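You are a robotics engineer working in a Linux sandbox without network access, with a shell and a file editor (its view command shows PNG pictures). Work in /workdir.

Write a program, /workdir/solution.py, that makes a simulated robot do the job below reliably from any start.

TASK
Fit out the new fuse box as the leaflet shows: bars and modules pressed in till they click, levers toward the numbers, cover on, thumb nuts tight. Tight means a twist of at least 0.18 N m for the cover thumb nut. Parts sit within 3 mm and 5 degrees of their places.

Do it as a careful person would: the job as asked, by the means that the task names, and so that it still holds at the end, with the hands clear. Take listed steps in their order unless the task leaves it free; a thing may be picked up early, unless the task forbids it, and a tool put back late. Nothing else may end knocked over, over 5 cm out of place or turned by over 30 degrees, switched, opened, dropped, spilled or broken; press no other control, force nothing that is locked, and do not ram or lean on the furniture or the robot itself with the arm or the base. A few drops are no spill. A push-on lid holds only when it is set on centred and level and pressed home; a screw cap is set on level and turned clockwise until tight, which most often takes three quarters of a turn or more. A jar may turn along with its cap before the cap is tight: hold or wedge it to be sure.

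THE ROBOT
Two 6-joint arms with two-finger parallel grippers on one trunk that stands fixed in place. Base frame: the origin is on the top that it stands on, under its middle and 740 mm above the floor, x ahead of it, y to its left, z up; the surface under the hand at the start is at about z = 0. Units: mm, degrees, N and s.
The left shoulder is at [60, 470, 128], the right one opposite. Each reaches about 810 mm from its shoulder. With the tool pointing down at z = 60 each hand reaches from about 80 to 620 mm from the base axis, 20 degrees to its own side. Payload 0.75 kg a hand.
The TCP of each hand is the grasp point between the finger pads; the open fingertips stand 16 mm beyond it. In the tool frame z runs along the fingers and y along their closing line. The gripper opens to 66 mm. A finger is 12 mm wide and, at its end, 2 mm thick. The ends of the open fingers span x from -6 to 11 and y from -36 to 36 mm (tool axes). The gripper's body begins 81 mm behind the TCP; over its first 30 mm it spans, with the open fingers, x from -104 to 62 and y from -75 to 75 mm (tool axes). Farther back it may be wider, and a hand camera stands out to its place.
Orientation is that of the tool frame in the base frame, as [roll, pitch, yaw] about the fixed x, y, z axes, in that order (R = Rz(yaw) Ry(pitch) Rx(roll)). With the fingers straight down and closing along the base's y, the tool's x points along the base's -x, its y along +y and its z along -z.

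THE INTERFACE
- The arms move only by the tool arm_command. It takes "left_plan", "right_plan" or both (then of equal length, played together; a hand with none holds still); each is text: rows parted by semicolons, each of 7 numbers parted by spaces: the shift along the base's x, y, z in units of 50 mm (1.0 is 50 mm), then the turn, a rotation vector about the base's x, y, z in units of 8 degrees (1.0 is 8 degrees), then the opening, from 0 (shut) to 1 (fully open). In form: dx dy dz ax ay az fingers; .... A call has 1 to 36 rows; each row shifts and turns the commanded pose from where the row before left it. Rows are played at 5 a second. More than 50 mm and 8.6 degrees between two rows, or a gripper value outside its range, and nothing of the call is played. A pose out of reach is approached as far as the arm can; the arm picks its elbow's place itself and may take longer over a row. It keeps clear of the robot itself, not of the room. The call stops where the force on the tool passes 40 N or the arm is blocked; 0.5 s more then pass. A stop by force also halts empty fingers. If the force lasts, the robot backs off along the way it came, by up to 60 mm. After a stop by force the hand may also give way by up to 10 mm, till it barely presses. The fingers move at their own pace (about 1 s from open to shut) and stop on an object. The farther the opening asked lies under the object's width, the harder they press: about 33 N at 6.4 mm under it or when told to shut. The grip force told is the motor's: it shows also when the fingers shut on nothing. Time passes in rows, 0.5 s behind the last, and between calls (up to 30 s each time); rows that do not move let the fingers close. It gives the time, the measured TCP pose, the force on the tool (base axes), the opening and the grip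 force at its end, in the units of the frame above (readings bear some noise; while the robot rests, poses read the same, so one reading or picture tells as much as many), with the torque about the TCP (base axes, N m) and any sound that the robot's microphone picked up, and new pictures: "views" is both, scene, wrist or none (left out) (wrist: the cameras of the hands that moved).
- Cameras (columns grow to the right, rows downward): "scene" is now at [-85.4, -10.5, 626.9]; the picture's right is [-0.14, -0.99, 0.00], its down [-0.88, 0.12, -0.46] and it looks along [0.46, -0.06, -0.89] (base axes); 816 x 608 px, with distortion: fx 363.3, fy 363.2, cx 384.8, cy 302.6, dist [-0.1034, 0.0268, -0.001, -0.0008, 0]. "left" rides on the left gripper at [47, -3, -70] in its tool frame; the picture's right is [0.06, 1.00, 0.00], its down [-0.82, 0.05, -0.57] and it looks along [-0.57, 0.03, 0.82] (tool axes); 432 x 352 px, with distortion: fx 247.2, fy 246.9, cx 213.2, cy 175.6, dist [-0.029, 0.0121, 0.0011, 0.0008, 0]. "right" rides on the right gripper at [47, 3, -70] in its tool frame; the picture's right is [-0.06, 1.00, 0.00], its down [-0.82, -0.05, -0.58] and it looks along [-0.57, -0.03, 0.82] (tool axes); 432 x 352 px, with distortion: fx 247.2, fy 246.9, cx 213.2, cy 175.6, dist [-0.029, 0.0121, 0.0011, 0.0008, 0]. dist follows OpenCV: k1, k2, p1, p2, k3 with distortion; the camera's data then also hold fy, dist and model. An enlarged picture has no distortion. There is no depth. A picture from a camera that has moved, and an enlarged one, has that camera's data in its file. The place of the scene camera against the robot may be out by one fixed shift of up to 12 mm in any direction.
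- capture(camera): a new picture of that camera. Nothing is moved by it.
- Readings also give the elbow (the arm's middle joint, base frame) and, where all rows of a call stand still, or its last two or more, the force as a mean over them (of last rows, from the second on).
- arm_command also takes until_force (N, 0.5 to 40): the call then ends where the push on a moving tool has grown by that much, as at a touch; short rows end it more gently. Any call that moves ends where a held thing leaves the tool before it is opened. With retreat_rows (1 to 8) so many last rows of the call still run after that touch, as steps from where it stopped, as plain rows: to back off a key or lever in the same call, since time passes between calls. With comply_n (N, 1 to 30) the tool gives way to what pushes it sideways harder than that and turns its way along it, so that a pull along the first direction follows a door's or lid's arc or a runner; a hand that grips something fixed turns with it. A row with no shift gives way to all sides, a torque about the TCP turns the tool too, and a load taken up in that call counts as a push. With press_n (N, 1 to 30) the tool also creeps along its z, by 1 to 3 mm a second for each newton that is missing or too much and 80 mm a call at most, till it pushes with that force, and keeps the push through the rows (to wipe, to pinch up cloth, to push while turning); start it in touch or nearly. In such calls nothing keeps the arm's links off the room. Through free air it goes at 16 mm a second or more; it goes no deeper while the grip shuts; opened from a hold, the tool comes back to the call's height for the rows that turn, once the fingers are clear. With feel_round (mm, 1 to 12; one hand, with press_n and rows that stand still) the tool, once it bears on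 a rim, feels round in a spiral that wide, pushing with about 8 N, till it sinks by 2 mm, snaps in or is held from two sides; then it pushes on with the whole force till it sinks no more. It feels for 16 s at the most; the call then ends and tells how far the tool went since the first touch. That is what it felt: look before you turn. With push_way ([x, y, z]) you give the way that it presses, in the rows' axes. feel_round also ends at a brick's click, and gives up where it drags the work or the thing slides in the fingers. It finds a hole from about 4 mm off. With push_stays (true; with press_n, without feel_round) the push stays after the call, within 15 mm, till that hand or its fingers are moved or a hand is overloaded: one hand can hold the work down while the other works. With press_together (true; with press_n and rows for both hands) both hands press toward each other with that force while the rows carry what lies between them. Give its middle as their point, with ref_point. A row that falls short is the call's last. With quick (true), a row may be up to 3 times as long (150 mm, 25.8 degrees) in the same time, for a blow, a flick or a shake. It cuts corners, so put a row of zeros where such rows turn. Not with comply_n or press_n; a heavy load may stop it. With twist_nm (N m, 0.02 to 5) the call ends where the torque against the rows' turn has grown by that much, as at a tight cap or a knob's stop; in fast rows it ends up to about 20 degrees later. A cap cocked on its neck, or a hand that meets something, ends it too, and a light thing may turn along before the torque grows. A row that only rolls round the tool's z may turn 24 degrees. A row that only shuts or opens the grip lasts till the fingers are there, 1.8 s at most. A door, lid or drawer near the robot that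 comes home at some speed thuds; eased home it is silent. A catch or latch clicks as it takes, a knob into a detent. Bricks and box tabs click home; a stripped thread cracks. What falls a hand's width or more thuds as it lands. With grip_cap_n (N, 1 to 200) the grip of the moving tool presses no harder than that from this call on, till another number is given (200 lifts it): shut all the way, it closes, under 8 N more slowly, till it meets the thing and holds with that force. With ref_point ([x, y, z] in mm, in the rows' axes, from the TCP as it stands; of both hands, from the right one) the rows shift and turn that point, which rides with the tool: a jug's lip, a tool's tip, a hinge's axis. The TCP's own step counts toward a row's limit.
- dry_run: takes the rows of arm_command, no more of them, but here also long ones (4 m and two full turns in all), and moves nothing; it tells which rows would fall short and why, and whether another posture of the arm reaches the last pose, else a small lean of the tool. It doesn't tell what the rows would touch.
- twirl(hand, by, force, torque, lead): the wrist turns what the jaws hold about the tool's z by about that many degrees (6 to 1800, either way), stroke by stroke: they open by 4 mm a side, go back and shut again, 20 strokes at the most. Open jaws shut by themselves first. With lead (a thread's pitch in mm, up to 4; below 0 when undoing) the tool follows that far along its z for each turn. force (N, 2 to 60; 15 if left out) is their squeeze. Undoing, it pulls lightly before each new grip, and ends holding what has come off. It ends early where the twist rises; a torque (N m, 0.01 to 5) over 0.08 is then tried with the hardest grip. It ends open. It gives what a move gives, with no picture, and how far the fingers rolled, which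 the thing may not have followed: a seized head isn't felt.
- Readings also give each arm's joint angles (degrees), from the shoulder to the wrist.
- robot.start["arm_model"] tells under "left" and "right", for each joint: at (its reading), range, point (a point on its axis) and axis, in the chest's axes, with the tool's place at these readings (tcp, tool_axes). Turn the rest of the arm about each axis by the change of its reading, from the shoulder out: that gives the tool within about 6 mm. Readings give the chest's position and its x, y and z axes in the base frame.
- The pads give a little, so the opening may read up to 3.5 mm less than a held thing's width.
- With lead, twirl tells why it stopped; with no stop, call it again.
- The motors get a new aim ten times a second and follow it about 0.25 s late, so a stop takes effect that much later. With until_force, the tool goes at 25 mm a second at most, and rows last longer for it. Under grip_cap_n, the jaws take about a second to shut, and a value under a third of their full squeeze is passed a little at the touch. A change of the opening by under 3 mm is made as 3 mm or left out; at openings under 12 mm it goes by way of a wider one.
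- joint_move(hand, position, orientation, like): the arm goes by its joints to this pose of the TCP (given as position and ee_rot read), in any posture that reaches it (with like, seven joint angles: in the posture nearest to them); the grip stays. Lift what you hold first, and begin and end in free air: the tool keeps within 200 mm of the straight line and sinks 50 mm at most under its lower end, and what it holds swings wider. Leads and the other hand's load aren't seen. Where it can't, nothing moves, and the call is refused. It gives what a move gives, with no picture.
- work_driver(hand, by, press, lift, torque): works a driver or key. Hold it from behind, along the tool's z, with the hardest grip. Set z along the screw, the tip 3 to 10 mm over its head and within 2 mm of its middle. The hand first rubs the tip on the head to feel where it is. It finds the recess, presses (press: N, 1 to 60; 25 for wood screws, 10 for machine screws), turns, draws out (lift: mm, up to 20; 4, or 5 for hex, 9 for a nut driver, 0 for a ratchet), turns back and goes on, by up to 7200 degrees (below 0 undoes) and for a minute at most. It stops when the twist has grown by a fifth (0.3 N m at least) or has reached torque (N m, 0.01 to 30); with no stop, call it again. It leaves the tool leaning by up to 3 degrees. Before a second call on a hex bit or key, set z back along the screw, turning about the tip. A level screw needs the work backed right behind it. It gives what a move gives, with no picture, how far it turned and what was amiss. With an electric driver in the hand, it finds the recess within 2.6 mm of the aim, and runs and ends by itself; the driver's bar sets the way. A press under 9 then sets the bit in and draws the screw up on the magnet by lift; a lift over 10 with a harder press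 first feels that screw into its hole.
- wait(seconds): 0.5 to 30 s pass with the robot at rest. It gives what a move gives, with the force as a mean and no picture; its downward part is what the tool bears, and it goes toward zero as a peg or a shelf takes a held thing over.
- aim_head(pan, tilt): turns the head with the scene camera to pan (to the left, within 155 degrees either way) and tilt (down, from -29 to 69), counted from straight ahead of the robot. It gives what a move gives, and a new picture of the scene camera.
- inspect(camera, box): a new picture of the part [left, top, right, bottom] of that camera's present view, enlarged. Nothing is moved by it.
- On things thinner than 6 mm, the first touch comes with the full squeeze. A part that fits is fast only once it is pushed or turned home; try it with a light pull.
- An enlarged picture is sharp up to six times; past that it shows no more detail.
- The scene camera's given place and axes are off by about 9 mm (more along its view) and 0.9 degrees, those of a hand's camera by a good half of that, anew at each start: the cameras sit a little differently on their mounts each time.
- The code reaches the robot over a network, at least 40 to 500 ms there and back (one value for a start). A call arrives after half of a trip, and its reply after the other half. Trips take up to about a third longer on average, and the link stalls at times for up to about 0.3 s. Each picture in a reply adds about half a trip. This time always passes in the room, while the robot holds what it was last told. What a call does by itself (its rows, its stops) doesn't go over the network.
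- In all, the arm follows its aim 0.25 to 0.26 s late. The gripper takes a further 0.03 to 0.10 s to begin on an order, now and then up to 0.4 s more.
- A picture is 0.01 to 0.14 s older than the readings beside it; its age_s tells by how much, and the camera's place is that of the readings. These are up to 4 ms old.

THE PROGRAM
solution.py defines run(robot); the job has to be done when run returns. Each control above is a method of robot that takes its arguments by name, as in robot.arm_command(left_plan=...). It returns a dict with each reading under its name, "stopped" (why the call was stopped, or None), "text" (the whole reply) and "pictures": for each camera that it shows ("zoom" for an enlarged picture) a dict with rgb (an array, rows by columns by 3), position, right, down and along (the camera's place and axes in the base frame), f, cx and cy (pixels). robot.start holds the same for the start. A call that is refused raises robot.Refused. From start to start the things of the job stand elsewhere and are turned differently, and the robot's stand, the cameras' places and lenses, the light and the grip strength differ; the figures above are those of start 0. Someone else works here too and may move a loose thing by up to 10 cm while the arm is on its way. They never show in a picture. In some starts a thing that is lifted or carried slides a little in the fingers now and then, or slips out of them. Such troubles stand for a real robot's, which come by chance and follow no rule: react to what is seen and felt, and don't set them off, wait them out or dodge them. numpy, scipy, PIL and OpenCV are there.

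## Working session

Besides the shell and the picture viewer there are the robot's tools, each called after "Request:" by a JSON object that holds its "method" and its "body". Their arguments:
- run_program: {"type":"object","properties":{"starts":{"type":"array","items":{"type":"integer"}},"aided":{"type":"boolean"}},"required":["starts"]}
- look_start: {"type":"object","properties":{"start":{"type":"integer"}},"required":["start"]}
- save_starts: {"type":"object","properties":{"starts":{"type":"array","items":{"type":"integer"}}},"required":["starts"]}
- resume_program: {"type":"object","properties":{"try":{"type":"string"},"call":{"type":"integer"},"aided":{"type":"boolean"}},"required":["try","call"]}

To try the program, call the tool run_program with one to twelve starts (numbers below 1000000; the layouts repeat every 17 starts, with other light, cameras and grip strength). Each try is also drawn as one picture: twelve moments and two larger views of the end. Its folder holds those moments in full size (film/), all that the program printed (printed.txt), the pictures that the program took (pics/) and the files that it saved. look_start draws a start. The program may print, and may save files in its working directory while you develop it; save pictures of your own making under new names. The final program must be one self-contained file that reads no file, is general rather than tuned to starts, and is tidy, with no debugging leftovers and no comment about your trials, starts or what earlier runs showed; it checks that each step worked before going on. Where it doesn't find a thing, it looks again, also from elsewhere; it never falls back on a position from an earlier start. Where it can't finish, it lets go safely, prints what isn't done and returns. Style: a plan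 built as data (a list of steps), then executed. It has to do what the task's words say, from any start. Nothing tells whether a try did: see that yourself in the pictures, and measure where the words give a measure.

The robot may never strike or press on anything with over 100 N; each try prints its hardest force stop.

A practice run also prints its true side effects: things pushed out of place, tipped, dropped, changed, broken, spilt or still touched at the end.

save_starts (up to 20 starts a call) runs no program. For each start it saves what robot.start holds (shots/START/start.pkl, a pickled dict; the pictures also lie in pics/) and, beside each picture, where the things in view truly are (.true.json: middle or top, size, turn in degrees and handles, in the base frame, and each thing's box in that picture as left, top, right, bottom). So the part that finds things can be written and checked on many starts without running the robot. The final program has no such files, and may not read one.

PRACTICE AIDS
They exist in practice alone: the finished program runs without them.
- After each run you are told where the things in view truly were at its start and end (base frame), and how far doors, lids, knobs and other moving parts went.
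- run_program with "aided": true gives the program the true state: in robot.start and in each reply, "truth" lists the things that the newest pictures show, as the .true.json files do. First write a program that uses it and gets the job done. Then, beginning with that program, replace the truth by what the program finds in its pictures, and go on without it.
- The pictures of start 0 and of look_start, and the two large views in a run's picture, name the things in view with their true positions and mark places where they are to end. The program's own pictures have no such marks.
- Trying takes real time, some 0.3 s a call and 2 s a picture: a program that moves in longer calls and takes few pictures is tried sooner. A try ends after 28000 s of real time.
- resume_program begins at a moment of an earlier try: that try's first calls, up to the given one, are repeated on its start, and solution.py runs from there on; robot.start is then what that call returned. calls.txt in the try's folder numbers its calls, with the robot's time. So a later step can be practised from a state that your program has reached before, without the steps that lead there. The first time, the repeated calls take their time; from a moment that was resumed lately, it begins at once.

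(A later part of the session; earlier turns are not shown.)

```bash
cd /workdir && cat src/d_vision.py
```

```text
# ---------------------------------------------------------------------------
# Pictures
# ---------------------------------------------------------------------------

def camera_pose(picture):
    axes = np.column_stack([picture["right"], picture["down"], picture["along"]])
    return pose(picture["position"], Rotation.from_matrix(axes).as_matrix())


def tone_of(rgb):
    """Colours on a scale on which a change of light is only a shift."""
    return np.log(np.asarray(rgb, np.float32) + 40.0)


PALETTE = np.array(list(COLOURS.values()), float)


@lru_cache(maxsize=None)
def colour_table(colour):
    """For each cell of the colour cube, how much it looks like a colour in light, in shade or under glare."""
    own, wooden = PALETTE[colour], COLOUR_NAMES[colour] in ("table", "wood")
    looks = [own * light * (1 + warm * (1 - light) * np.array([0.25, 0, -0.35]))
             for light in (0.5, 0.62, 0.75, 0.88, 1.0 if np.ptp(own) < 50 else 0.38) for warm in (0, 1)]
    looks += [own + glare * (250 - own) for glare in np.linspace(0, 0.2 if own.max() < 60 else 0.4, 5)]
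    looks += [np.minimum(own * light, 250) for light in (1.15, 1.3)]
    cells = tone_of(np.stack(np.meshgrid(*[np.arange(43) * 6 + 3] * 3, indexing="ij"), -1))
    vivid = 0.0 if wooden else np.ptp(tone_of(own))
    weights = np.array([[1, 1, 1], [1, 0, -1], [-1, 2, -1]]).T / (0.36, 0.07 + 0.06 * vivid, 0.06 + 0.08 * vivid)
    far = np.min([np.sum(((cells - tone_of(look)) @ weights) ** 2, -1) for look in looks], 0)
    return np.float32(1.0 / (1.0 + (far / 4.0) ** 3))


def sample(image, pixels):
    """Interpolated values of an image at an (n, m, 2) array of pixels; zero outside it."""
    return cv2.remap(image, pixels.astype(np.float32), None, cv2.INTER_LINEAR)


class View:
    """An undistorted picture, with the best guess of where its camera was.

    `things` are always pairs of a shape and its pose."""

    def __init__(self, picture, T=None):
        self.rgb = np.ascontiguousarray(picture["rgb"])
        self.height, self.width = self.rgb.shape[:2]
        self.f, self.centre = picture["f"], np.array([picture["cx"], picture["cy"]])
        self.T = camera_pose(picture) if T is None else T
        self.tone = cv2.GaussianBlur(tone_of(self.rgb), (0, 0), 0.8)
        self.colour_cells = tuple(np.moveaxis(cv2.GaussianBlur(self.rgb, (0, 0), 0.7) // 6, -1, 0))
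        self.maps = {}

    @property
    def eye(self):
        return self.T[:3, 3]

    def project(self, points):
        local = (points - self.eye) @ self.T[:3, :3]
        return self.centre + self.f * local[..., :2] / np.maximum(local[..., 2:], 1.0)

    def rays(self, pixels):
        flat = (np.asarray(pixels, float) - self.centre) / self.f
        return np.concatenate([flat, np.ones(flat.shape[:-1] + (1,))], -1) @ self.T[:3, :3].T

    def on_plane(self, pixels, height):
        rays = self.rays(pixels)
        return self.eye + rays * ((height - self.eye[2]) / np.minimum(rays[..., 2], -1e-3))[..., None]

    def shows(self, pixels, border=3):
        return np.all((pixels > border) & (pixels < np.array([self.width, self.height]) - 1 - border), -1)

    def scale(self, point):
        """Pixels to the millimetre at a point."""
        return self.f / size(point - self.eye)

    def hidden(self, points, things):
        behind = np.zeros(len(points), bool)
        for shape, T in things:
            behind |= ~shape.sees(apply(inverse(T), self.eye), apply(inverse(T), points))
        return behind

    def render(self, pixels, things):
        """For each pixel the thing that it should show (-1 for the table), its colour and its shading."""
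        rays, nearest = self.rays(pixels), np.full(len(pixels), np.inf)
        which, colours, shade = np.full(len(pixels), -1), np.zeros(len(pixels), int), np.ones(len(pixels))
        for index, (shape, T) in enumerate(things):
            depth, plane = shape.cast(apply(inverse(T), self.eye), rays @ T[:3, :3])
            front = depth < nearest
            which[front], nearest[front] = index, depth[front]
            colours[front] = shape.colours[shape.plane_piece[plane[front]]]
            shade[front] = 0.68 + 0.32 * (shape.planes[plane[front], :3] @ T[2, :3])
        return which, colours, shade

    def silhouette(self, things, grow=0):
        mask = np.zeros((self.height, self.width), np.uint8)
        for shape, T in things:
            for vertices, _ in shape.pieces:
                corners = np.clip(self.project(apply(T, vertices)), -1e4, 1e4).round().astype(np.int32)
                cv2.fillConvexPoly(mask, cv2.convexHull(corners), 1)
        return cv2.dilate(mask, np.ones((2 * grow + 1,) * 2, np.uint8)) > 0

    def likeness(self, colour):
        """How much each pixel looks like a colour, from 0 to 1."""
        if colour not in self.maps:
            self.maps[colour] = colour_table(colour)[self.colour_cells]
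        return self.maps[colour]

    @cached_property
    def ground(self):
        """1 where the bare table shows: smooth patches, of which a good part has its colour."""
        x, y = self.slopes(0.5)
        warmth = self.tone[..., 0] - self.tone[..., 2]
        smooth = np.sum(x * x + y * y, -1) < 0.045 ** 2
        smooth &= (self.likeness(0) > 0.3) | ((self.tone.min(-1) > tone_of(150)) & (warmth > -0.04))
        count, patches = cv2.connectedComponents(cv2.erode(np.uint8(smooth), np.ones((2, 2), np.uint8)), connectivity=4)
        areas = np.bincount(patches.ravel(), minlength=count)
        wooden = np.bincount(patches.ravel(), ((self.likeness(0) > 0.5) & (warmth > 0.27)).ravel(), count)
        bare = (wooden > 0.25 * areas) & (areas > 25) & (np.arange(count) > 0)
        return cv2.dilate(np.float32(bare[patches]), np.ones((3, 3), np.uint8))

    def slopes(self, blur):
        if ("slopes", blur) not in self.maps:
            smooth = cv2.GaussianBlur(self.tone, (0, 0), blur)
            self.maps["slopes", blur] = cv2.Sobel(smooth, -1, 1, 0) / 8, cv2.Sobel(smooth, -1, 0, 1) / 8
        return self.maps["slopes", blur]

    def ridges(self, blur):
        """The strength of the edges times the cosine and sine of twice their direction, spread by `blur` pixels."""
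        if ("ridges", blur) not in self.maps:
            x, y = self.slopes(0.3)
            xx, yy, xy = np.sum(x * x, -1), np.sum(y * y, -1), np.sum(x * y, -1)
            double = np.dstack([yy - xx, -2 * xy]) / (xx + yy + 0.03 ** 2)[..., None]
            double = cv2.GaussianBlur(double, (0, 0), blur) * max(1.0, 0.7 * blur)
            self.maps["ridges", blur] = double / np.maximum(size(double), 1.0)[..., None]
        return self.maps["ridges", blur]


# ---------------------------------------------------------------------------
# Fitting a shape to pictures by its edges
# ---------------------------------------------------------------------------

def agreement(step, expected, faint):
    """How much a step in tone looks like an edge with the expected step, from 0 to 1."""
    squared = np.sum(step * step, -1)
    lean = np.sum(step * expected, -1) / np.sqrt(squared + 1e-8) - 0.35 * size(expected)
    return squared / (squared + faint ** 2) * np.clip(0.55 + lean / 0.15, 0, 1)


class Outline:
    """The edges of a thing that a view should show, and the step in tone across each."""

    def __init__(self, view, shape, T, others=(), most=500):
        points, ways, _ = shape.edges
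        index = np.flatnonzero(view.shows(view.project(apply(T, points))))
        index = index[::1 + len(index) // (3 * most)]
        index = index[shape.edges_seen(apply(inverse(T), view.eye), index)]
        index = index[~view.hidden(apply(T, points[index]), others)]
        self.view, self.index, self.local, self.ways = view, index, points[index], ways[index]
        self.place(T)
        sides = np.vstack([self.pixels + 0.7 * self.normals, self.pixels - 0.7 * self.normals])
        _, colours, shade = view.render(sides, [(shape, T), *others])
        self.steps = np.subtract(*tone_of(PALETTE[colours] * shade[:, None]).reshape(2, -1, 3))
        self.offsets = self.strengths = None

    def place(self, T):
        points = apply(T, self.local)
        self.pixels = self.view.project(points)
        self.along = unit(self.view.project(points + self.ways @ T[:3, :3].T * 0.2) - self.pixels)
        self.normals = self.along[:, ::-1] * (1, -1)

    def search(self, T, reach):
        """Finds the candidate edges within `reach` pixels across each sample."""
        self.place(T)
        steps = np.arange(-reach - 2, reach + 2.01, 0.5)
        line = self.pixels[:, None] + steps[:, None] * self.normals[:, None]
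        corner = (self.view.width - 1, self.view.height - 1)
        profile = sum(sample(self.view.tone, np.clip(line + side * self.along[:, None], 0, corner)) for side in (-1.5, 0, 1.5))
        change = (profile[:, 2:] - profile[:, :-2]) / 3
        slope = size(change)
        before, here, after = slope[:, :-4], slope[:, 2:-2], slope[:, 4:]
        peak = (here >= slope[:, 1:-3]) & (here > slope[:, 3:-1])
        self.offsets = steps[3:-3] + np.clip((after - before) / (2 * (2 * here - before - after) + 1e-6), -0.5, 0.5)
        self.strengths = peak * agreement(change[:, 2:-2], self.steps[:, None], 0.04)

    def match(self, T, spread):
        """Distances to the most likely edges, their weights, and the rates by a small move of the thing."""
        points = apply(T, self.local)
        distance = self.offsets - np.sum((self.view.project(points) - self.pixels) * self.normals, 1)[:, None]
        weight = self.strengths * np.exp(-0.5 * (distance / spread) ** 2)
        best = (np.arange(len(points)), weight.argmax(1))
        local = (points - self.view.eye) @ self.view.T[:3, :3]
        rate = np.c_[self.normals, -np.sum(self.normals * local[:, :2], 1) / local[:, 2]] * self.view.f / local[:, 2:]
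        rate = rate @ self.view.T[:3, :3].T
        return distance[best], weight[best], np.c_[rate, np.radians(np.cross(points - T[:3, 3], rate))]


@dataclass
class Fit:
    """A fitted pose, how well it is known, and the share of its edges that were found."""
    T: np.ndarray
    information: np.ndarray
    quality: float
    view: View = None


def fit_edges(view, shape, T, prior, others=(), reaches=(8, 4, 2), expected=None):
    """Moves the shape from T till its edges meet the view's. `prior` weighs the pose `expected` (T unless given)."""
    expected = T if expected is None else expected
    fit = Fit(T, np.zeros((6, 6)), 0.0)
    for stage, reach in enumerate(reaches):
        if stage % 2 == 0:
            outline = Outline(view, shape, T, others)
        if len(outline.local) < 12:
            break
        outline.search(T, reach)
        for spread in np.geomspace(reach / 1.5, max(reach / 4, 0.8), 4):
            distance, weight, rate = outline.match(T, spread)
            scaled = weight / (0.3 * spread ** 2) / max(1.0, len(weight) / 80.0)
            information = rate.T @ (rate * scaled[:, None])
            pull = rate.T @ (scaled * distance) + prior @ difference(expected, T)
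            T = moved(T, np.linalg.solve(information + prior, pull))
            fit = Fit(T, information, float(weight.mean()), view)
    return fit


def hunt(view, shape, T, prior, others=()):
    """The pose near T, within the prior's spread, whose edges agree best with the view; by a narrowing search."""
    outline = Outline(view, shape, T, others, 110)
    if len(outline.local) < 12:
        return T
    normals = outline.normals[None, :, :, None].astype(np.float32)
    factor = np.linalg.cholesky(np.linalg.inv(prior))
    pixels = np.sqrt(np.mean(np.sum(np.square(outline_rates(outline, T) @ factor), 1)))
    blurs = [blur for blur in (6.0, 4.5, 3.0) if blur < pixels / 2] + [2.4, 1.8, 1.4, 1.0, 1.0]
    moves = RANDOM.standard_normal((int(np.clip(100 * pixels, 500, 3000)), 6)) @ factor.T
    for blur in blurs:
        slopes, seen = view.slopes(blur), view.project(apply(moved(T, moves), outline.local))
        change = sample(slopes[0], seen) * normals[:, :, 0] + sample(slopes[1], seen) * normals[:, :, 1]
        score = agreement(change, outline.steps, 0.07 / blur).mean(1) - 0.002 * np.sum(moves @ prior * moves, 1)
        best = moves[np.argsort(-score)[:16]]
        moves = np.vstack([best, np.repeat(best, 20, 0) + RANDOM.standard_normal((320, 16)) / 8 @ (best - best.mean(0))])
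    return moved(T, best[0])


def outline_rates(outline, T):
    outline.search(T, 1)
    return outline.match(T, 1.0)[2]


def as_seen(view, shape, T, others):
    """The shape with only those edges that a view shows well, each just where it shows it."""
    outline, twin = Outline(view, shape, T, others, 2000), copy.copy(shape)
    if len(outline.local):
        outline.search(T, 2)
        distance, weight, rate = outline.match(T, 1.5)
        points = outline.local + (rate[:, :3] * (distance / size(rate[:, :3]) ** 2)[:, None]) @ T[:3, :3]
        if np.sum(weight > 0.35) > 40:
            twin.edges = tuple(values[weight > 0.35] for values in (points, outline.ways, shape.edges[2][outline.index]))
    return twin


def balanced(shares, amounts):
    """A mean of the colours' shares that is low where one colour is missing, even a rare one."""
    weights = np.sqrt(amounts) + 1e-6
    return np.exp(np.sum(weights * np.log(shares + 0.1), 0) / weights.sum(0)) - 0.1


def colour_match(view, shape, T, others=()):
    """How far the thing's pixels have its colours."""
    corners = view.project(apply(T, shape.vertices))
    pixels = RANDOM.uniform(corners.min(0), corners.max(0), (1500, 2))
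    pixels = pixels[view.shows(pixels)]
    which, colours, _ = view.render(pixels, [(shape, T), *others])
    found, amounts = np.unique(colours[which == 0], return_counts=True)
    shares = [sample(view.likeness(colour), pixels[None, (which == 0) & (colours == colour)]).mean() for colour in found]
    return float(balanced(np.array(shares), amounts)) if shares else 0.0


def sight(view, shape, T, prior, others=(), tries=1):
    """Finds the shape near T. Further tries start from the best so far."""
    best = Fit(T, np.zeros((6, 6)), -1.0)
    for attempt in range(tries):
        fit = fit_edges(view, shape, hunt(view, shape, best.T, prior * (1, 3)[attempt % 2], others), prior, others, (4, 2, 2), T)
        best = max(best, fit, key=lambda fit: fit.quality)
    return best


# ---------------------------------------------------------------------------
# Searching a picture for a thing that rests on the table
# ---------------------------------------------------------------------------

TABLE_LOW, TABLE_HIGH = np.array([-40.0, -1000.0]), np.array([700.0, 1000.0])


def resemblance(view, shape, poses, allowed, blur, with_edges=True):
    """How well the shape matches the colours and edges of the allowed pixels at each of many poses."""
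    def mean(values, pixels, among=True):
        usable = sample(allowed, pixels) * among
        amount = np.sum(0.25 * among + 0.75 * usable, 1)
        return np.sum(values * usable, 1) / (amount + 1e-6), amount

    sketch = shape.sketch
    eyes = apply(inverse(poses), view.eye[None])[:, 0]
    side = np.argmax(unit(eyes - shape.middle) @ sketch.directions.T, 1)
    faces, halo = (view.project(apply(poses, points[side])) for points in (sketch.face_points, sketch.halo_points))
    solid = 1 - 0.85 * sample(view.ground, faces)
    shares = [mean(sample(view.likeness(colour), faces) * (1 if COLOUR_NAMES[colour] == "wood" else solid), faces,
                   sketch.face_colours[side] == colour) for colour in np.unique(shape.colours)]
    score = balanced(*np.swapaxes(shares, 0, 1)) * (0.3 + 0.7 * np.sqrt(mean(sample(view.ground, halo), halo)[0]))
    if not with_edges:
        return score
    pixels = view.project(apply(poses, sketch.edge_points[side]))
    x, y = np.moveaxis(unit(view.project(apply(poses, (sketch.edge_points + sketch.edge_ways)[side])) - pixels), -1, 0)
    ridges = sample(view.ridges(blur), pixels)
    return score * (0.25 + mean(np.maximum(ridges[..., 0] * (x * x - y * y) + ridges[..., 1] * 2 * x * y, -0.2), pixels)[0])


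def guesses(view, kind, allowed, effort):
    """Random poses on the table that put the thing's telling colour on pixels of that colour."""
    colour, sketch = COLOUR_NAMES.index(kind.colour), kind.shape.sketch
    rows, columns = np.nonzero(view.likeness(colour) * allowed * (1 - view.ground) > 0.3)
    pixels = np.c_[columns, rows]
    ground = view.on_plane(pixels, kind.shape.high[2] / 2)[:, :2]
    pixels = pixels[np.all((ground > TABLE_LOW) & (ground < TABLE_HIGH), 1)]
    if not len(pixels):
        return np.zeros((0, 4, 4))
    count = effort * min(9000, 600 + 8 * len(pixels))
    poses = turn(2, RANDOM.uniform(-kind.swing, kind.swing, count)) @ kind.rests[RANDOM.integers(len(kind.rests), size=count)]
    own = sketch.face_points[sketch.face_colours == colour]
    points = apply(poses, own[RANDOM.integers(len(own), size=count), None])[:, 0]
    return pose(view.on_plane(pixels[RANDOM.integers(len(pixels), size=count)], points[:, 2]) - points) @ poses


def distinct(kind, poses, scores, count, apart):
    """The best poses, leaving out those that differ from a better one by less than `apart` of the thing's size."""
    marks = apply(poses, np.array([kind.shape.low, kind.shape.high, kind.shape.middle]))
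    marks = marks[:, 2 * (len(kind.symmetries) > 2):].reshape(len(poses), -1)
    scores, chosen = scores.copy(), []
    while len(chosen) < count and scores.max() > -1:
        chosen.append(scores.argmax())
        scores[size(marks - marks[chosen[-1]]) < apart * kind.shape.span] = -1
    return poses[chosen]


def search(view, kind, taken, effort=1):
    """The most likely poses of a thing on the table, best first, where none of the things taken hides it."""
    shape, allowed = kind.shape, np.float32(~view.silhouette(taken))
    poses = guesses(view, kind, allowed, effort)
    if not len(poses):
        return poses
    blur = max(1.0, round(shape.span * view.scale(poses[:, :3, 3].mean(0)) / 40))
    poses = poses[np.argsort(-resemblance(view, shape, poses, allowed, blur, False))[:3000 * effort]]
    poses = distinct(kind, poses, resemblance(view, shape, poses, allowed, blur), 80 * effort, 0.2)
    for step, survivors in ((0.06, 60), (0.05, 40), (0.035, 28), (0.025, 18), (0.015, 12), (0.01, 4)):
        x, y, yaw = RANDOM.standard_normal((3, len(poses), 16)) * step * (np.arange(16) > 0)
        middles = pose(apply(poses, shape.middle[None]))
        tried = middles @ shift(x * shape.span * 0.7, y * shape.span * 0.7) @ turn(2, yaw * min(kind.swing, 150))
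        tried = tried @ inverse(middles) @ poses[:, None]
        scores = resemblance(view, shape, tried.reshape(-1, 4, 4), allowed, blur if step > 0.02 else max(1.0, blur / 2))
        scores = scores.reshape(-1, 16)
        poses = distinct(kind, tried[np.arange(len(poses)), scores.argmax(1)], scores.max(1), survivors * effort, 0.15)
    return poses
```

```bash
cd /workdir && cat src/e_arm.py src/f_planning.py
```

```text
# ---------------------------------------------------------------------------
# An arm: its soft joints, the errors of its readings and its camera
# ---------------------------------------------------------------------------

FULL_OPENING, ROW_SHIFT, ROW_TURN, MOST_ROWS = 66.0, 45.0, 8.2, 36
TUCKED = np.array([0.0, -15.0, 80.0, 0.0, 105.0, 0.0])
STIFFNESS = np.array([3.0, 6.0, 5.0, 2.0, 2.0, 1.0])  # N m per degree


def friction(q):
    """How far each joint trails its aim."""
    return np.array([0.125, 0.0016 * wrist_reach(q), 0.35, 0.13, 0.19, 0.12])


def sag(q):
    """How far each joint hangs beyond its aim."""
    return np.array([0, 0.0023 * wrist_reach(q), 0.5 * np.sin(np.radians(q[1] + q[2])), 0, 0, 0])


def steps_between(a, b, step=ROW_SHIFT, angle=ROW_TURN):
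    """Evenly spaced poses after a, up to b."""
    change = difference(b, a)
    count = int(np.ceil(max(size(change[:3]) / step, size(change[3:]) / angle, 1e-6)))
    return moved(a, np.arange(1, count + 1)[:, None] / count * change)


def joint_steps(shoulder, corners, step=36.0, angle=7.2):
    """Joint angles along straight lines between the corners, evenly spaced in the tool's motion."""
    fine = np.vstack([np.linspace(a, b, 24, endpoint=False) for a, b in zip(corners, corners[1:])] + [corners[-1]])
    poses = tool_pose(shoulder, fine)
    change = difference(poses[1:], poses[:-1])
    effort = np.r_[0, np.cumsum(np.maximum(size(change[:, :3]) / step, size(change[:, 3:]) / angle) + 1e-6)]
    marks = np.linspace(0, effort[-1], int(np.ceil(effort[-1])) + 1)[1:]
    return np.column_stack([np.interp(marks, effort, joint) for joint in fine.T])


class Arm:
    """Poses and joint angles are the true ones, as far as they are known, unless they are called `read`."""

    def __init__(self, robot, hand):
        self.robot, self.hand, self.reply = robot, hand, robot.start
        self.side = 1 if hand == "left" else -1
        self.read_mount = inverse(self.read_pose) @ camera_pose(robot.start["pictures"][hand])
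        self.offsets, self.shoulder, self.mount = np.zeros(6), SHOULDERS[hand], self.read_mount
        self.opening, self.lead = FULL_OPENING, np.zeros(6)
        self.load, self.clicked = None, False

    @property
    def read_pose(self):
        rotation = Rotation.from_euler("xyz", self.reply[self.hand + "_ee_rot"], degrees=True)
        return pose(self.reply[self.hand + "_position"], rotation.as_matrix())

    @property
    def joints(self):
        return joints_for(SHOULDERS[self.hand], self.read_pose) + self.offsets

    @property
    def tool(self):
        return tool_pose(self.shoulder, self.joints)

    @property
    def width(self):
        return self.reply[self.hand + "_gripper_width"]

    @property
    def holds(self):
        return abs(self.width - self.load.grip.width + 1) < 4.5

    def take(self, reply):
        """Keeps the readings and minds any click. After a stop the aim is the measured pose."""
        self.reply = reply
        self.clicked |= any(line.startswith("heard") and ("snap" in line or "click" in line) for line in reply["text"].splitlines())
        if reply["stopped"]:
            self.lead = sag(self.joints)
        return reply

    def aim(self, q, lead):
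        return tool_pose(SHOULDERS[self.hand], q - self.offsets + lead - sag(q))

    def rows(self, aims):
        """Rows from the present aim through others."""
        corners = [self.aim(self.joints, self.lead), *aims]
        poses = np.vstack([corners[:1]] + [steps_between(a, b) for a, b in zip(corners, corners[1:])])
        return self.still(len(poses) - 1) + np.c_[difference(poses[1:], poses[:-1]) / (50, 50, 50, 8, 8, 8), np.zeros(len(poses) - 1)]

    def still(self, count):
        return np.tile([0, 0, 0, 0, 0, 0, self.opening / FULL_OPENING], (count, 1))

    def play(self, rows, **options):
        for first in range(0, len(rows), MOST_ROWS):
            plan = {self.hand + "_plan": as_text(rows[first:first + MOST_ROWS])}
            if self.take(self.robot.arm_command(**plan, **options))["stopped"]:
                break
        return self.reply

    def follow(self, path, rest=1, touching=False):
        """Goes through a list of joint angles. Each joint's aim leads it by as much as friction holds it back."""
        if joint_margin(path).min() < -8:
            raise Trouble("the place is out of reach")
        last, lead, aims = self.joints, self.lead, []
        for q in path:
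            moving = np.abs(q - last) > 0.06
            lead, last = np.where(moving, np.sign(q - last) * friction(q), lead), np.where(moving, q, last)
            aims.append(self.aim(last, lead))
        if not self.play(np.vstack([self.rows(aims), self.still(rest)]))["stopped"]:
            self.lead = lead + (last - self.joints) * (1.0 if touching else 0.4)
        elif not touching:
            raise Trouble(f"the {self.hand} arm was stopped ({self.reply['stopped']})")
        return self.reply

    def glide(self, *poses, step=25.0, **options):
        """Goes in straight lines through the poses."""
        corners = [self.tool, *poses]
        line = np.vstack([steps_between(a, b, step, 6.0) for a, b in zip(corners, corners[1:])])
        return self.follow(joints_for(self.shoulder, line), **options)

    def reach(self, T, within):
        """Goes straight to a pose nearby, till the fingers' ends are that near it."""
        for _ in range(4):
            off = apply(self.tool, FINGER_END) - apply(T, FINGER_END)
            if size(off * (1, 1, 0.6)) < within and size(difference(T, self.tool)[3:]) < 0.9:
                break
            self.glide(T, rest=2, step=15)
            if size(difference(T, self.tool)[:3]) > 4 and self.reply[self.hand + "_force"][2] > 9:
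                raise Trouble("something is in the fingers' way")

    def bear(self, point, force, shares):
        """Bears straight down at a point, reaching the force by these shares of the change, a row each."""
        q = self.joints
        frames = joint_frames(self.shoulder, q)
        torques = np.array([T[:3, axis] @ np.cross(point - T[:3, 3], (0, 0, -1)) / 1000 for T, axis in zip(frames, JOINT_AXES)])
        lead = np.sign(torques) * friction(q) * (0, 1, 1, 0, 0, 0) * min(force / 4, 1) + force * torques / STIFFNESS
        if not self.play(self.rows([self.aim(q, self.lead + share * (lead - self.lead)) for share in shares]))["stopped"]:
            self.lead = lead + q - self.joints

    def press(self, point, force):
        """Presses straight down at a point for a moment and eases off again."""
        self.bear(point, force, (0.25, 0.5, 0.75, 1, 1))
        self.bear(point, 1.0, (0.5, 1))

    def set_opening(self, opening, **options):
        self.opening = min(opening, FULL_OPENING)
        return self.play(self.still(2), **options)

    def look(self):
        """A view from the hand's camera, and the joint angles read with it."""
        height, width = self.robot.start["pictures"][self.hand]["rgb"].shape[:2]
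        picture = self.robot.inspect(camera=self.hand, box=[0, 0, width, height])["pictures"]["zoom"]
        read = joints_for(SHOULDERS[self.hand], camera_pose(picture) @ inverse(self.read_mount))
        return View(picture, tool_pose(self.shoulder, read + self.offsets) @ self.mount), read


def as_text(rows):
    return ";".join(" ".join(f"{value:.5f}" for value in row) for row in rows)


# ---------------------------------------------------------------------------
# Room to move in
# ---------------------------------------------------------------------------

CELL, MAP_LOW, MAP_SHAPE = 2.5, np.array([-350.0, -1200.0]), (470, 960)
LEVELS = np.r_[0:100:3, 102:320:12, 700]
LEVEL_AT = np.searchsorted(LEVELS, np.arange(701), side="right") - 1
FIXTURES = [(Shape([rod("steel", 0, 0, 52, 0, 40), block("steel", -150, 28, -28, 28, 0, 700)]), np.eye(4)),
            *((Shape([rod("dark", 0, 0, 112, 0, 22), rod("dark", 0, 0, 68, 0, 180)]), shift(*place[:2])) for place in SHOULDERS.values())]


def cells_of(points):
    return np.clip((points[..., :2] - MAP_LOW) / CELL + 0.5, 0, np.array(MAP_SHAPE) - 1).astype(np.int32)


def relief(things):
    """The height of the things over each cell of the table."""
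    heights = np.zeros(MAP_SHAPE, np.float32)
    for shape, T in things:
        for vertices, _ in shape.pieces:
            points = apply(T, vertices)
            cells = cells_of(points)
            low, high = cells.min(0), cells.max(0) + 1
            patch = np.zeros(high - low, np.float32)
            cv2.fillConvexPoly(patch, cv2.convexHull((cells - low)[:, ::-1].copy()), float(points[:, 2].max()))
            heights[low[0]:high[0], low[1]:high[1]] = np.maximum(heights[low[0]:high[0], low[1]:high[1]], patch)
    return heights


class Room:
    """Tells how far points are from all that stands on the table; everything counts as reaching down to it."""

    def __init__(self, heights):
        self.distances = np.zeros((len(LEVELS), *MAP_SHAPE), np.uint8)
        below = np.full(MAP_SHAPE, 200.0, np.float32)
        for index, level in enumerate(LEVELS):
            beside = np.minimum(cv2.distanceTransform(np.uint8(heights <= level), cv2.DIST_L2, 3), 100) * CELL
            below = np.minimum(np.clip(beside - CELL / 2, 0, 200), below + 1.5 * (level - LEVELS[max(index - 1, 0)]))
            self.distances[index] = below

    def round(self, poses, points):
        """For each pose, the least distance of the points that ride with it, and the height of the lowest."""
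        points = apply(np.float32(poses), points).astype(np.float32)
        cells, levels = cells_of(points), LEVEL_AT[np.clip(points[..., 2], 0, 700).astype(np.int32)]
        return self.distances[levels, cells[..., 0], cells[..., 1]].min(-1).astype(float), points[..., 2].min(-1)

    def for_hand(self, tools, opening):
        """The room round the fingers, and round the gripper's body."""
        round_fingers, lowest_finger = self.round(tools, finger_cloud(opening))
        round_body, lowest = self.round(tools, GRIPPER_BODY.cloud)
        return np.where(lowest_finger > 0.5, round_fingers, 0), np.minimum(round_body, 1.5 * lowest)

    def for_forearm(self, shoulder, q):
        return self.round(joint_frames(shoulder, q)[3], np.outer(np.arange(0, 301, 30), (0, 0, 1)))[0] - 38


@lru_cache(maxsize=None)
def finger_cloud(opening):
    return Shape(finger_pieces(opening, whole=True), 7).cloud


def passage(arm, room, end):
    """Joint angles for a way to `end` that keeps the hand and its load clear of everything."""
    def clearance(path):
        tools = tool_pose(arm.shoulder, path)
        rooms = [*room.for_hand(tools, max(round(arm.width), round(arm.opening))), room.for_forearm(arm.shoulder, path)]
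        if arm.load:
            rooms += room.round(tools @ arm.load.in_hand, arm.load.shape.cloud)
        return np.minimum(np.min(rooms, 0), 3 * joint_margin(path) + 24)

    def tucked(q, share):
        return q + share * (np.r_[q[0], TUCKED[1:5], q[5]] - q)

    start, shares = arm.joints, (0, 0.2, 0.4, 0.7, 1, 1.3)
    ways = [[start, tucked(start, a), tucked(end, b), end] for a, b in sorted(itertools.product(shares, shares), key=sum)]
    for _ in range(120):
        first, last = tucked(start, RANDOM.uniform(0, 1.2)), tucked(end, RANDOM.uniform(0, 1.2))
        between = tucked(start + RANDOM.uniform(0, 1, 6) * (end - start), 1) + RANDOM.normal(0, 1, 6) * (10, 15, 15, 10, 10, 40)
        ways.append([start, first, between, last, end])
    at_ends, best = clearance(np.array([start, end])), (-np.inf, None)
    for corners in ways:
        path = joint_steps(arm.shoulder, corners, 12.0, 4.0)
        count = np.arange(len(path))
        wanted = np.minimum(28, np.minimum(at_ends[0] + 2 * count, at_ends[1] + 2 * count[::-1]) - 3)
        best = max(best, ((clearance(path) - wanted).min(), corners), key=lambda way: way[0])
        if best[0] >= 0:
            break
    if best[0] < -18:
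        raise Trouble(f"there is no free way for the {arm.hand} arm")
    return joint_steps(arm.shoulder, best[1])


# ---------------------------------------------------------------------------
# Routes: how a part gets to its seat, by way of other places on the table where one grip won't do
# ---------------------------------------------------------------------------

LEG_COST = 12.0


@dataclass
class Leg:
    """One arm takes the part with one grip and brings it to a pose."""
    arm: Arm
    grip: Grip
    to: np.ndarray
    final: bool
    cost: float


def shortfall(value, least, ample):
    """A cost that rises from 0 to 1 as the value sinks from ample to least, and has no end below that."""
    return np.where(value < least, np.inf, np.clip((ample - value) / (ample - least), 0, 1) ** 2)


def grip_costs(arm, grip, poses, room, lift, at_seat=False):
    """How awkward it is for an arm to have this grip on a part at each of the poses."""
    tools = poses @ grip.T
    q = joints_for(arm.shoulder, tools)
    margin = np.minimum(joint_margin(q), joint_margin(joints_for(arm.shoulder, raised(tools, lift))) + 2)
    costs = np.where(tools[:, 2, 2] < -0.3, 3 * shortfall(margin, 3, 16), np.inf)
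    fine = np.isfinite(costs)
    if fine.any():
        round_fingers, round_body = room.for_hand(tools[fine], grip.opening)
        costs[fine] += 6 * shortfall(np.minimum(round_body, room.for_forearm(arm.shoulder, q[fine])), 6, 24)
        costs[fine] += (wrist_reach(q[fine]) / 560) ** 4 + (tools[fine, 2, 2] + 1) * 3
        if not at_seat:
            costs[fine] += 6 * shortfall(round_fingers, 2, 14)
    return costs


def resting_places(kind, room, count=450):
    """Free poses on the table, and the cost of their lack of room."""
    places = RANDOM.uniform((40, -640, 0), (560, 640, 0), (8 * count, 3))
    rests = kind.rests[RANDOM.integers(len(kind.rests), size=len(places)) * (RANDOM.random(len(places)) < 0.75)]
    poses = pose(places) @ turn(2, RANDOM.uniform(0, 360, len(places))) @ rests
    costs = 3 * shortfall(room.round(poses, kind.shape.cloud)[0], 10, 35)
    chosen = np.argsort(costs + RANDOM.uniform(0, 3, len(costs)))[:min(count, np.isfinite(costs).sum())]
    return poses[chosen], costs[chosen]


def route(arms, step, start, seat, room, failed):
    """The first leg of the best way for a part to its seat, from the pose `start` or else from the hand that holds it.

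    `failed` lists grips to be shunned."""
    kind, holds = step.kind, list(itertools.product(arms, step.kind.grips))
    if start is None:
        arm = next(arm for arm in arms if arm.load)
        start, at_start = arm.tool @ arm.load.in_hand, np.r_[np.full(len(holds), np.inf), 0]
        holds.append((arm, replace(arm.load.grip, T=inverse(arm.load.in_hand))))
    else:
        at_start = np.array([grip_costs(arm, grip, start[None], room, 45)[0] + 4 * failed.count(grip) for arm, grip in holds])
    seats = seat @ turn(2, np.array(kind.symmetries, float))
    at_seats = np.array([grip_costs(arm, grip, seats, room, step.fastening.over, True) + grip.seat_cost for arm, grip in holds])
    costs, ends = at_seats, seats
    if (at_start + at_seats.min(1)).min() > LEG_COST:
        places, cramped = resting_places(kind, room)
        at_places = np.array([grip_costs(arm, grip, places, room, 70) for arm, grip in holds])
        onward = at_seats.min(1)
        for _ in range(4):
            from_place = (at_places + LEG_COST + onward[:, None]).min(0) + cramped
            onward = np.minimum(onward, (at_places + from_place).min(1, initial=np.inf))
        costs, ends = np.hstack([at_seats, at_places + from_place]), np.vstack([seats, places])
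    total = at_start[:, None] + costs + size(ends[:, :3, 3] - start[:3, 3]) / 400
    hold, end = np.unravel_index(total.argmin(), total.shape)
    if not np.isfinite(total[hold, end]):
        raise Trouble("no grip brings it toward its seat")
    return Leg(*holds[hold], ends[end], end < len(seats), total[hold, end])
```

```bash
cd /workdir && cat src/g_table.py src/h_calibration.py
```

```text
# ---------------------------------------------------------------------------
# What lies where, as the head's camera sees it
# ---------------------------------------------------------------------------

PARKED = np.array([12.0, -35.0, 113.0, 0.0, 35.0, 0.0])
ROUGHLY_ON_TABLE, ON_TABLE = spreads(10, 10, 9, 1.1, 1.1, 3), spreads(6, 6, 2, 0.7, 0.7, 4)
LINKS = {0: Shape([block("dark", -32, 32, -52, 52, -60, 28)]),
         1: Shape([block("dark", -22, 22, -24, 24, 0, 300), block("dark", -35, 100, -62, 62, 250, 345)]),
         3: Shape([block("dark", -40, 40, -45, 45, 0, 330)]), 6: Shape(GRIPPER_BODY.pieces + finger_pieces(66, 4, True))}
POLE = Shape([rod("steel", 0, 0, 56, 0, 20), loft("steel", (-30, 30, -30, 30, 0), (-140, -80, -28, 28, 400))])
ARM_FOOT = Shape([rod("dark", 0, 0, 114, 0, 20), rod("dark", 0, 0, 70, 0, 80), block("dark", -220, 0, -75, 75, 0, 50)])


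def park(arms, room=None):
    """Folds the arms up and back, out of the head's sight. Without a map they draw straight back first."""
    for arm in arms:
        start = arm.joints
        parked = np.r_[PARKED[0] * arm.side, PARKED[1:5], np.clip(start[5], -100, 100)]
        if np.abs(start - parked)[:5].max() > 8:
            back = np.r_[start[0], -25, 95, 0, 75, start[5]]
            arm.follow(passage(arm, room, parked) if room else joint_steps(arm.shoulder, [start, back, parked]), 0)


class Table:
    """The poses of the base, the leaflets and the loose parts, and the heights of all else."""

    def __init__(self, robot, arms):
        self.robot, self.arms = robot, arms
        self.correction = np.eye(4)
        self.base, self.leaflets, self.loose, self.seated = None, [], {}, []
        self.clutter = np.zeros(MAP_SHAPE, np.float32)
        self.view, (self.pan, self.tilt) = None, robot.start["head pan, tilt"]
        self.pans = (self.pan, 42.0, -42.0)

    @property
    def box(self):
        """The base with the parts that are seated on it, as one shape."""
        return assembly(tuple(self.seated))

    def things(self, without=None):
        found = [(self.box, self.base)] * (self.base is not None)
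        return found + [(step.kind.shape, T) for step, T in self.loose.items() if step is not without]

    def scenery(self):
        """The leaflets and the robot itself."""
        found = [(LEAFLET.shape, T) for T in self.leaflets] + [(POLE, np.eye(4))]
        for arm in self.arms:
            frames = joint_frames(arm.shoulder, arm.joints)
            found += [(ARM_FOOT, shift(*arm.shoulder[:2]))] + [(shape, frames[index]) for index, shape in LINKS.items()]
        return found

    def room(self, without=None):
        things = self.things(without) + FIXTURES + [(LEAFLET_STEPS, T) for T in self.leaflets]
        return Room(np.maximum(self.clutter, relief(things)))

    def look(self, points=None):
        """The whole view of the head's camera, or an enlarged one round some points."""
        lens = self.robot.start["pictures"]["scene"]
        corner = np.array(lens["rgb"].shape[1::-1], float)
        low, high = np.zeros(2), corner
        if points is not None:
            flat = (self.view.project(points) - self.view.centre) / self.view.f
            radial = np.minimum(np.sum(flat ** 2, 1, keepdims=True), 2.0)
            pixels = flat * (1 + lens["dist"][0] * radial + lens["dist"][1] * radial ** 2) * lens["f"] + (lens["cx"], lens["cy"])
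            extent = corner * np.clip(((np.ptp(pixels, axis=0) + 24) / corner).max(), 1 / 5, 1)
            low = np.clip((pixels.min(0) + pixels.max(0) - extent) / 2, 0, corner - extent)
            high = low + extent
        picture = self.robot.inspect(camera="scene", box=[int(value) for value in (*low, *high)])["pictures"]["zoom"]
        return View(picture, camera_pose(picture) @ self.correction)

    def find(self, kind, without=None, hint=None, effort=1):
        """The fit of a thing that is not yet accounted for, or None. A hint is tried before searching."""
        taken = self.things(without) + self.scenery()
        occupied, views = relief(taken[:len(self.things(without)) + len(self.leaflets)]) > 0, []

        def tried(T):
            middle = apply(T, kind.shape.middle)
            if occupied[tuple(cells_of(middle))]:
                return 0.0, None
            if not any(size(middle - seen) < 20 for seen, _ in views):
                views.append((middle, self.look(apply(T, kind.shape.vertices))))
            return judged(min(views, key=lambda entry: size(entry[0] - middle))[1], kind, T, taken)

        def rank(entry):
            """Between poses that look the same, the hint's holds, or else the first way of lying."""
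            score, fit = entry
            if fit and hint is not None and size(difference(fit.T, hint)[3:]) < 30:
                return score + 0.06
            return score - 0.04 * (bool(fit) and fit.T[2, 0] < -0.5)

        score, fit = (0.0, None) if hint is None else tried(hint)
        if score < GOOD_MATCH:
            score, fit = max([(score, fit), *map(tried, search(self.view, kind, taken, effort))], key=rank)
        if fit:
            score, fit = max([(score, fit), *map(tried, kind.lookalikes(fit.T))], key=rank)
        note("find", kind.colour, round(score, 2), effort)
        return fit if score > (GOOD_MATCH if effort == 1 else FAIR_MATCH) else None

    def find_parts(self, steps):
        """Looks for the parts of these steps: the plainest first, since each one found explains some of the picture."""
        steps = sorted(steps, key=lambda step: (step.kind is not COVER, step.kind.colour in ("white", "dark"), step.kind is NUT))
        hints = {step: self.loose.pop(step, None) for step in steps}
        for effort in (1, 2, 3):
            for step in steps:
                fit = None if step in self.loose else self.find(step.kind, hint=hints[step], effort=effort)
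                if fit:
                    self.loose[step] = step.kind.levelled(fit.T)

    def follow_base(self):
        """Finds the base anew if it is no longer where it was."""
        kind, before, self.base = replace(BASE, shape=self.box), self.base, None
        fit = self.find(kind, hint=before, effort=2)
        self.base = before if fit is None or size(difference(fit.T, before)) < 3 else BASE.levelled(fit.T)
        note("follow", fit is not None, difference(self.base, before))

    def face(self, pan):
        """Turns the head, unless it looks that way, and takes a new picture."""
        if abs(pan - self.pan) > 1:
            self.robot.aim_head(pan=pan, tilt=self.tilt)
        self.pan = pan
        self.view = self.look()

    def find_leaflets(self):
        """Adds the leaflets in view that stand within reach."""
        for _ in range(3):
            taken = self.things() + self.scenery()
            found = [T for T in search(self.view, LEAFLET, taken, 2)
                     if T[0, 3] < TABLE_HIGH[0] and all(abs(T[1, 3] - other[1, 3]) > 410 for other in self.leaflets)]
            if not found or resemblance(self.view, LEAFLET.shape, found[0][None], np.float32(~self.view.silhouette(taken)), 1.5) < 0.24:
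                break
            prior = spreads(8, 8, 1, 0.3, 0.3, 2)
            fits = [sight(self.view, LEAFLET.shape, T, prior, taken) for T in found[:3] if size(T[:3, 3] - found[0][:3, 3]) < 40]
            self.leaflets.append(LEAFLET.levelled(max(fits, key=lambda fit: fit.quality).T))

    def map_clutter(self, views):
        """Whatever else hides the table may reach as high over each cell as it does in the pictures."""
        points = np.dstack([MAP_LOW + CELL * np.moveaxis(np.indices(MAP_SHAPE), 0, -1), np.zeros(MAP_SHAPE)])
        self.clutter, seen, levels = np.zeros(MAP_SHAPE, np.float32), points[..., 0] < 0, np.arange(0, 270, 5)
        for view in views:
            wooden = (view.likeness(0) > 0.3) & (view.tone[..., 0] - view.tone[..., 2] > 0.19)
            other = np.uint8((view.ground == 0) & ~wooden & ~view.silhouette(self.things() + self.scenery(), 5))
            other = cv2.morphologyEx(cv2.morphologyEx(other, cv2.MORPH_OPEN, np.ones((2, 2))), cv2.MORPH_CLOSE, np.ones((7, 7)))
            other = np.float32(cv2.dilate(other, np.ones((3, 3))))
            fresh = view.shows(view.project(points), 12) & ~seen
            cells = np.argwhere(fresh & (sample(other, view.project(points)) > 0.5))
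            for part in np.array_split(cells, 1 + len(cells) // 10000) if len(cells) else ():
                columns = view.project(points[tuple(part.T)][:, None] + np.outer(levels, (0, 0, 1)))
                covered = (sample(other, columns) > 0.5) | ~view.shows(columns, 0)
                self.clutter[tuple(part.T)] = 8 + 5 * np.cumprod(covered, 1).sum(1)
            seen |= fresh
        self.clutter[~seen] = 100


FAIR_MATCH, GOOD_MATCH = 0.3, 0.36


def judged(view, kind, T, others):
    """Fits a thing near T; gives a score for its edges and colours, and the fit."""
    others = [(shape, P) for shape, P in others if in_line(view, shape, P, kind.shape, T)]
    fit = sight(view, kind.shape, T, *((ROUGHLY_ON_TABLE, others, 4) if kind.colour == BASE.colour else (ON_TABLE, others, 1)))
    return fit.quality * np.sqrt(max(colour_match(view, kind.shape, fit.T, others), 0.0)), fit


def in_line(view, shape, T, other, P):
    """Whether two things could overlap in a view."""
    a, b = view.project(apply(T, shape.vertices)), view.project(apply(P, other.vertices))
    return bool(np.all(a.min(0) < b.max(0) + 10) and np.all(b.min(0) < a.max(0) + 10))


@lru_cache(maxsize=None)
def assembly(steps):
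    return Shape(BASE.shape.pieces + [(apply(step.seat, vertices), colour)
                                      for step in steps for vertices, colour in step.kind.shape.pieces], 2.5)


# ---------------------------------------------------------------------------
# Calibration: the errors of the joints' readings and of the cameras' places, from views of the base and the fingers
# ---------------------------------------------------------------------------

HEAD_ERRORS = (9, 9, 12, 0.9, 0.9, 0.9)
ARM_ERRORS = (0.8, 0.8, 0.8, 2.5, 2.0, 4.0, 4, 4, 4, 0.6, 0.6, 0.6, 1.5, 1.5, 1.5)


class Sighting:
    """The pose of a thing in a camera's frame. `stated` is the head camera's stated pose, or the joints' readings."""

    def __init__(self, fit, arm=None, stated=None):
        self.arm, self.stated, self.T = arm, stated, inverse(fit.view.T) @ fit.T
        axes = np.kron(np.eye(2), fit.view.T[:3, :3])
        spread = np.linalg.inv(axes.T @ fit.information @ axes + spreads(50, 50, 50, 10, 10, 10))
        spread += swayed(np.zeros(3), self.T, evenly(0.4, 0.15)) + np.diag([0.04] * 3 + [0.02] * 3)
        self.weights = np.linalg.inv(np.linalg.cholesky(spread))


class Calibration:
    def __init__(self, table, base_fit):
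        self.table, self.base = table, BASE.levelled(base_fit.T)
        self.sightings = [Sighting(base_fit, stated=base_fit.view.T @ inverse(table.correction))]
        self.errors = np.r_[50, 50, 10, HEAD_ERRORS, ARM_ERRORS, ARM_ERRORS]
        self.values = np.zeros(len(self.errors))

    def adopt(self, values):
        self.table.base, self.table.correction = self.base @ shift(*values[:2]) @ turn(2, values[2]), from_vector(values[3:9])
        for arm, own in zip(self.table.arms, values[9:].reshape(2, -1)):
            arm.offsets, arm.mount, arm.shoulder = own[:6], moved(arm.read_mount, own[6:12]), SHOULDERS[arm.hand] + own[12:]

    def misfits(self, values):
        self.adopt(values)
        misfits = []
        for seen in self.sightings:
            if seen.arm is None:
                expected = inverse(seen.stated @ self.table.correction) @ self.table.base
            elif seen.stated is None:
                expected = inverse(seen.arm.mount)
            else:
                expected = inverse(tool_pose(seen.arm.shoulder, seen.stated + seen.arm.offsets) @ seen.arm.mount) @ self.table.base
            misfit = seen.weights @ difference(expected, seen.T)
            misfits.append(misfit / (1 + misfit @ misfit / 30) ** 0.35)
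        return np.concatenate([values / self.errors, *misfits])

    def solve(self):
        self.values = least_squares(self.misfits, self.values, x_scale=self.errors, max_nfev=15, ftol=1e-3).x
        self.adopt(self.values)

    def viewpoints(self, arm, room, count):
        """Postures from which the hand's camera sees the base, as unlike each other as can be."""
        distance = RANDOM.uniform(220, 560, 4000)
        bearing, slant, roll = RANDOM.uniform((0, 0, 0), (360, 52, 360), (len(distance), 3)).T
        aside = turn(0, RANDOM.uniform(-18, 0, len(distance))) @ turn(1, RANDOM.uniform(-8, 8, len(distance)))
        cameras = raised(self.table.base, 30) @ turn(2, bearing) @ turn(1, slant) @ shift(z=distance) @ DOWN @ turn(2, roll) @ aside
        tools = cameras @ inverse(arm.mount)
        q = joints_for(arm.shoulder, tools)
        good = np.flatnonzero((joint_margin(q) > 10) & (tools[:, 2, 2] < -0.4) & (wrist_reach(q) > 150))
        good = good[np.minimum(np.min(room.for_hand(tools[good], 66), 0), room.for_forearm(arm.shoulder, q[good])) > 40]
        good = good[np.argsort(distance[good])[:max(60, len(good) // 3)]]
        chosen, scaled = [0], q[good] / (25, 25, 25, 25, 20, 70)
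        while len(chosen) < min(count, len(good)):
            chosen.append(size(scaled[:, None] - scaled[chosen]).min(1).argmax())
        return sorted(q[good[chosen]], key=lambda joints: joints[5]) if len(good) else []

    def measure(self, arm, room):
        seen = 0
        for posture, opening in zip(self.viewpoints(arm, room, 8), itertools.cycle((66, 40, 20))):
            arm.opening = opening
            arm.follow(passage(arm, room, posture), 3)
            view, read = arm.look()
            tool, width = view.T @ inverse(arm.mount), round(arm.width * 2) / 2
            doubt = swayed(view.eye, self.table.base, evenly(8, 3.5) if seen < 2 else evenly(3, 1.2)) + np.diag([9, 9, 9, 1, 1, 1])
            base = sight(view, BASE.shape, self.table.base, np.linalg.inv(doubt), [(fingers(width), tool)], 4 if seen < 2 else 2)
            tips = sight(view, Shape(finger_pieces(width), 0.7), tool, np.linalg.inv(swayed(view.eye, tool, evenly(4, 0.6))))
            note("calibration", round(base.quality, 2), round(tips.quality, 2), difference(base.T, self.table.base), view=view,
                 draw=[(BASE.shape, base.T), (Shape(finger_pieces(width), 0.7), tips.T)])
            if tips.quality > 0.4:
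                self.sightings.append(Sighting(tips, arm))
            if base.quality > 0.3:
                self.sightings.append(Sighting(base, arm, read))
                seen += 1
            self.solve()
        if seen < 3:
            raise Trouble(f"the {arm.hand} hand's camera does not find the base")
```

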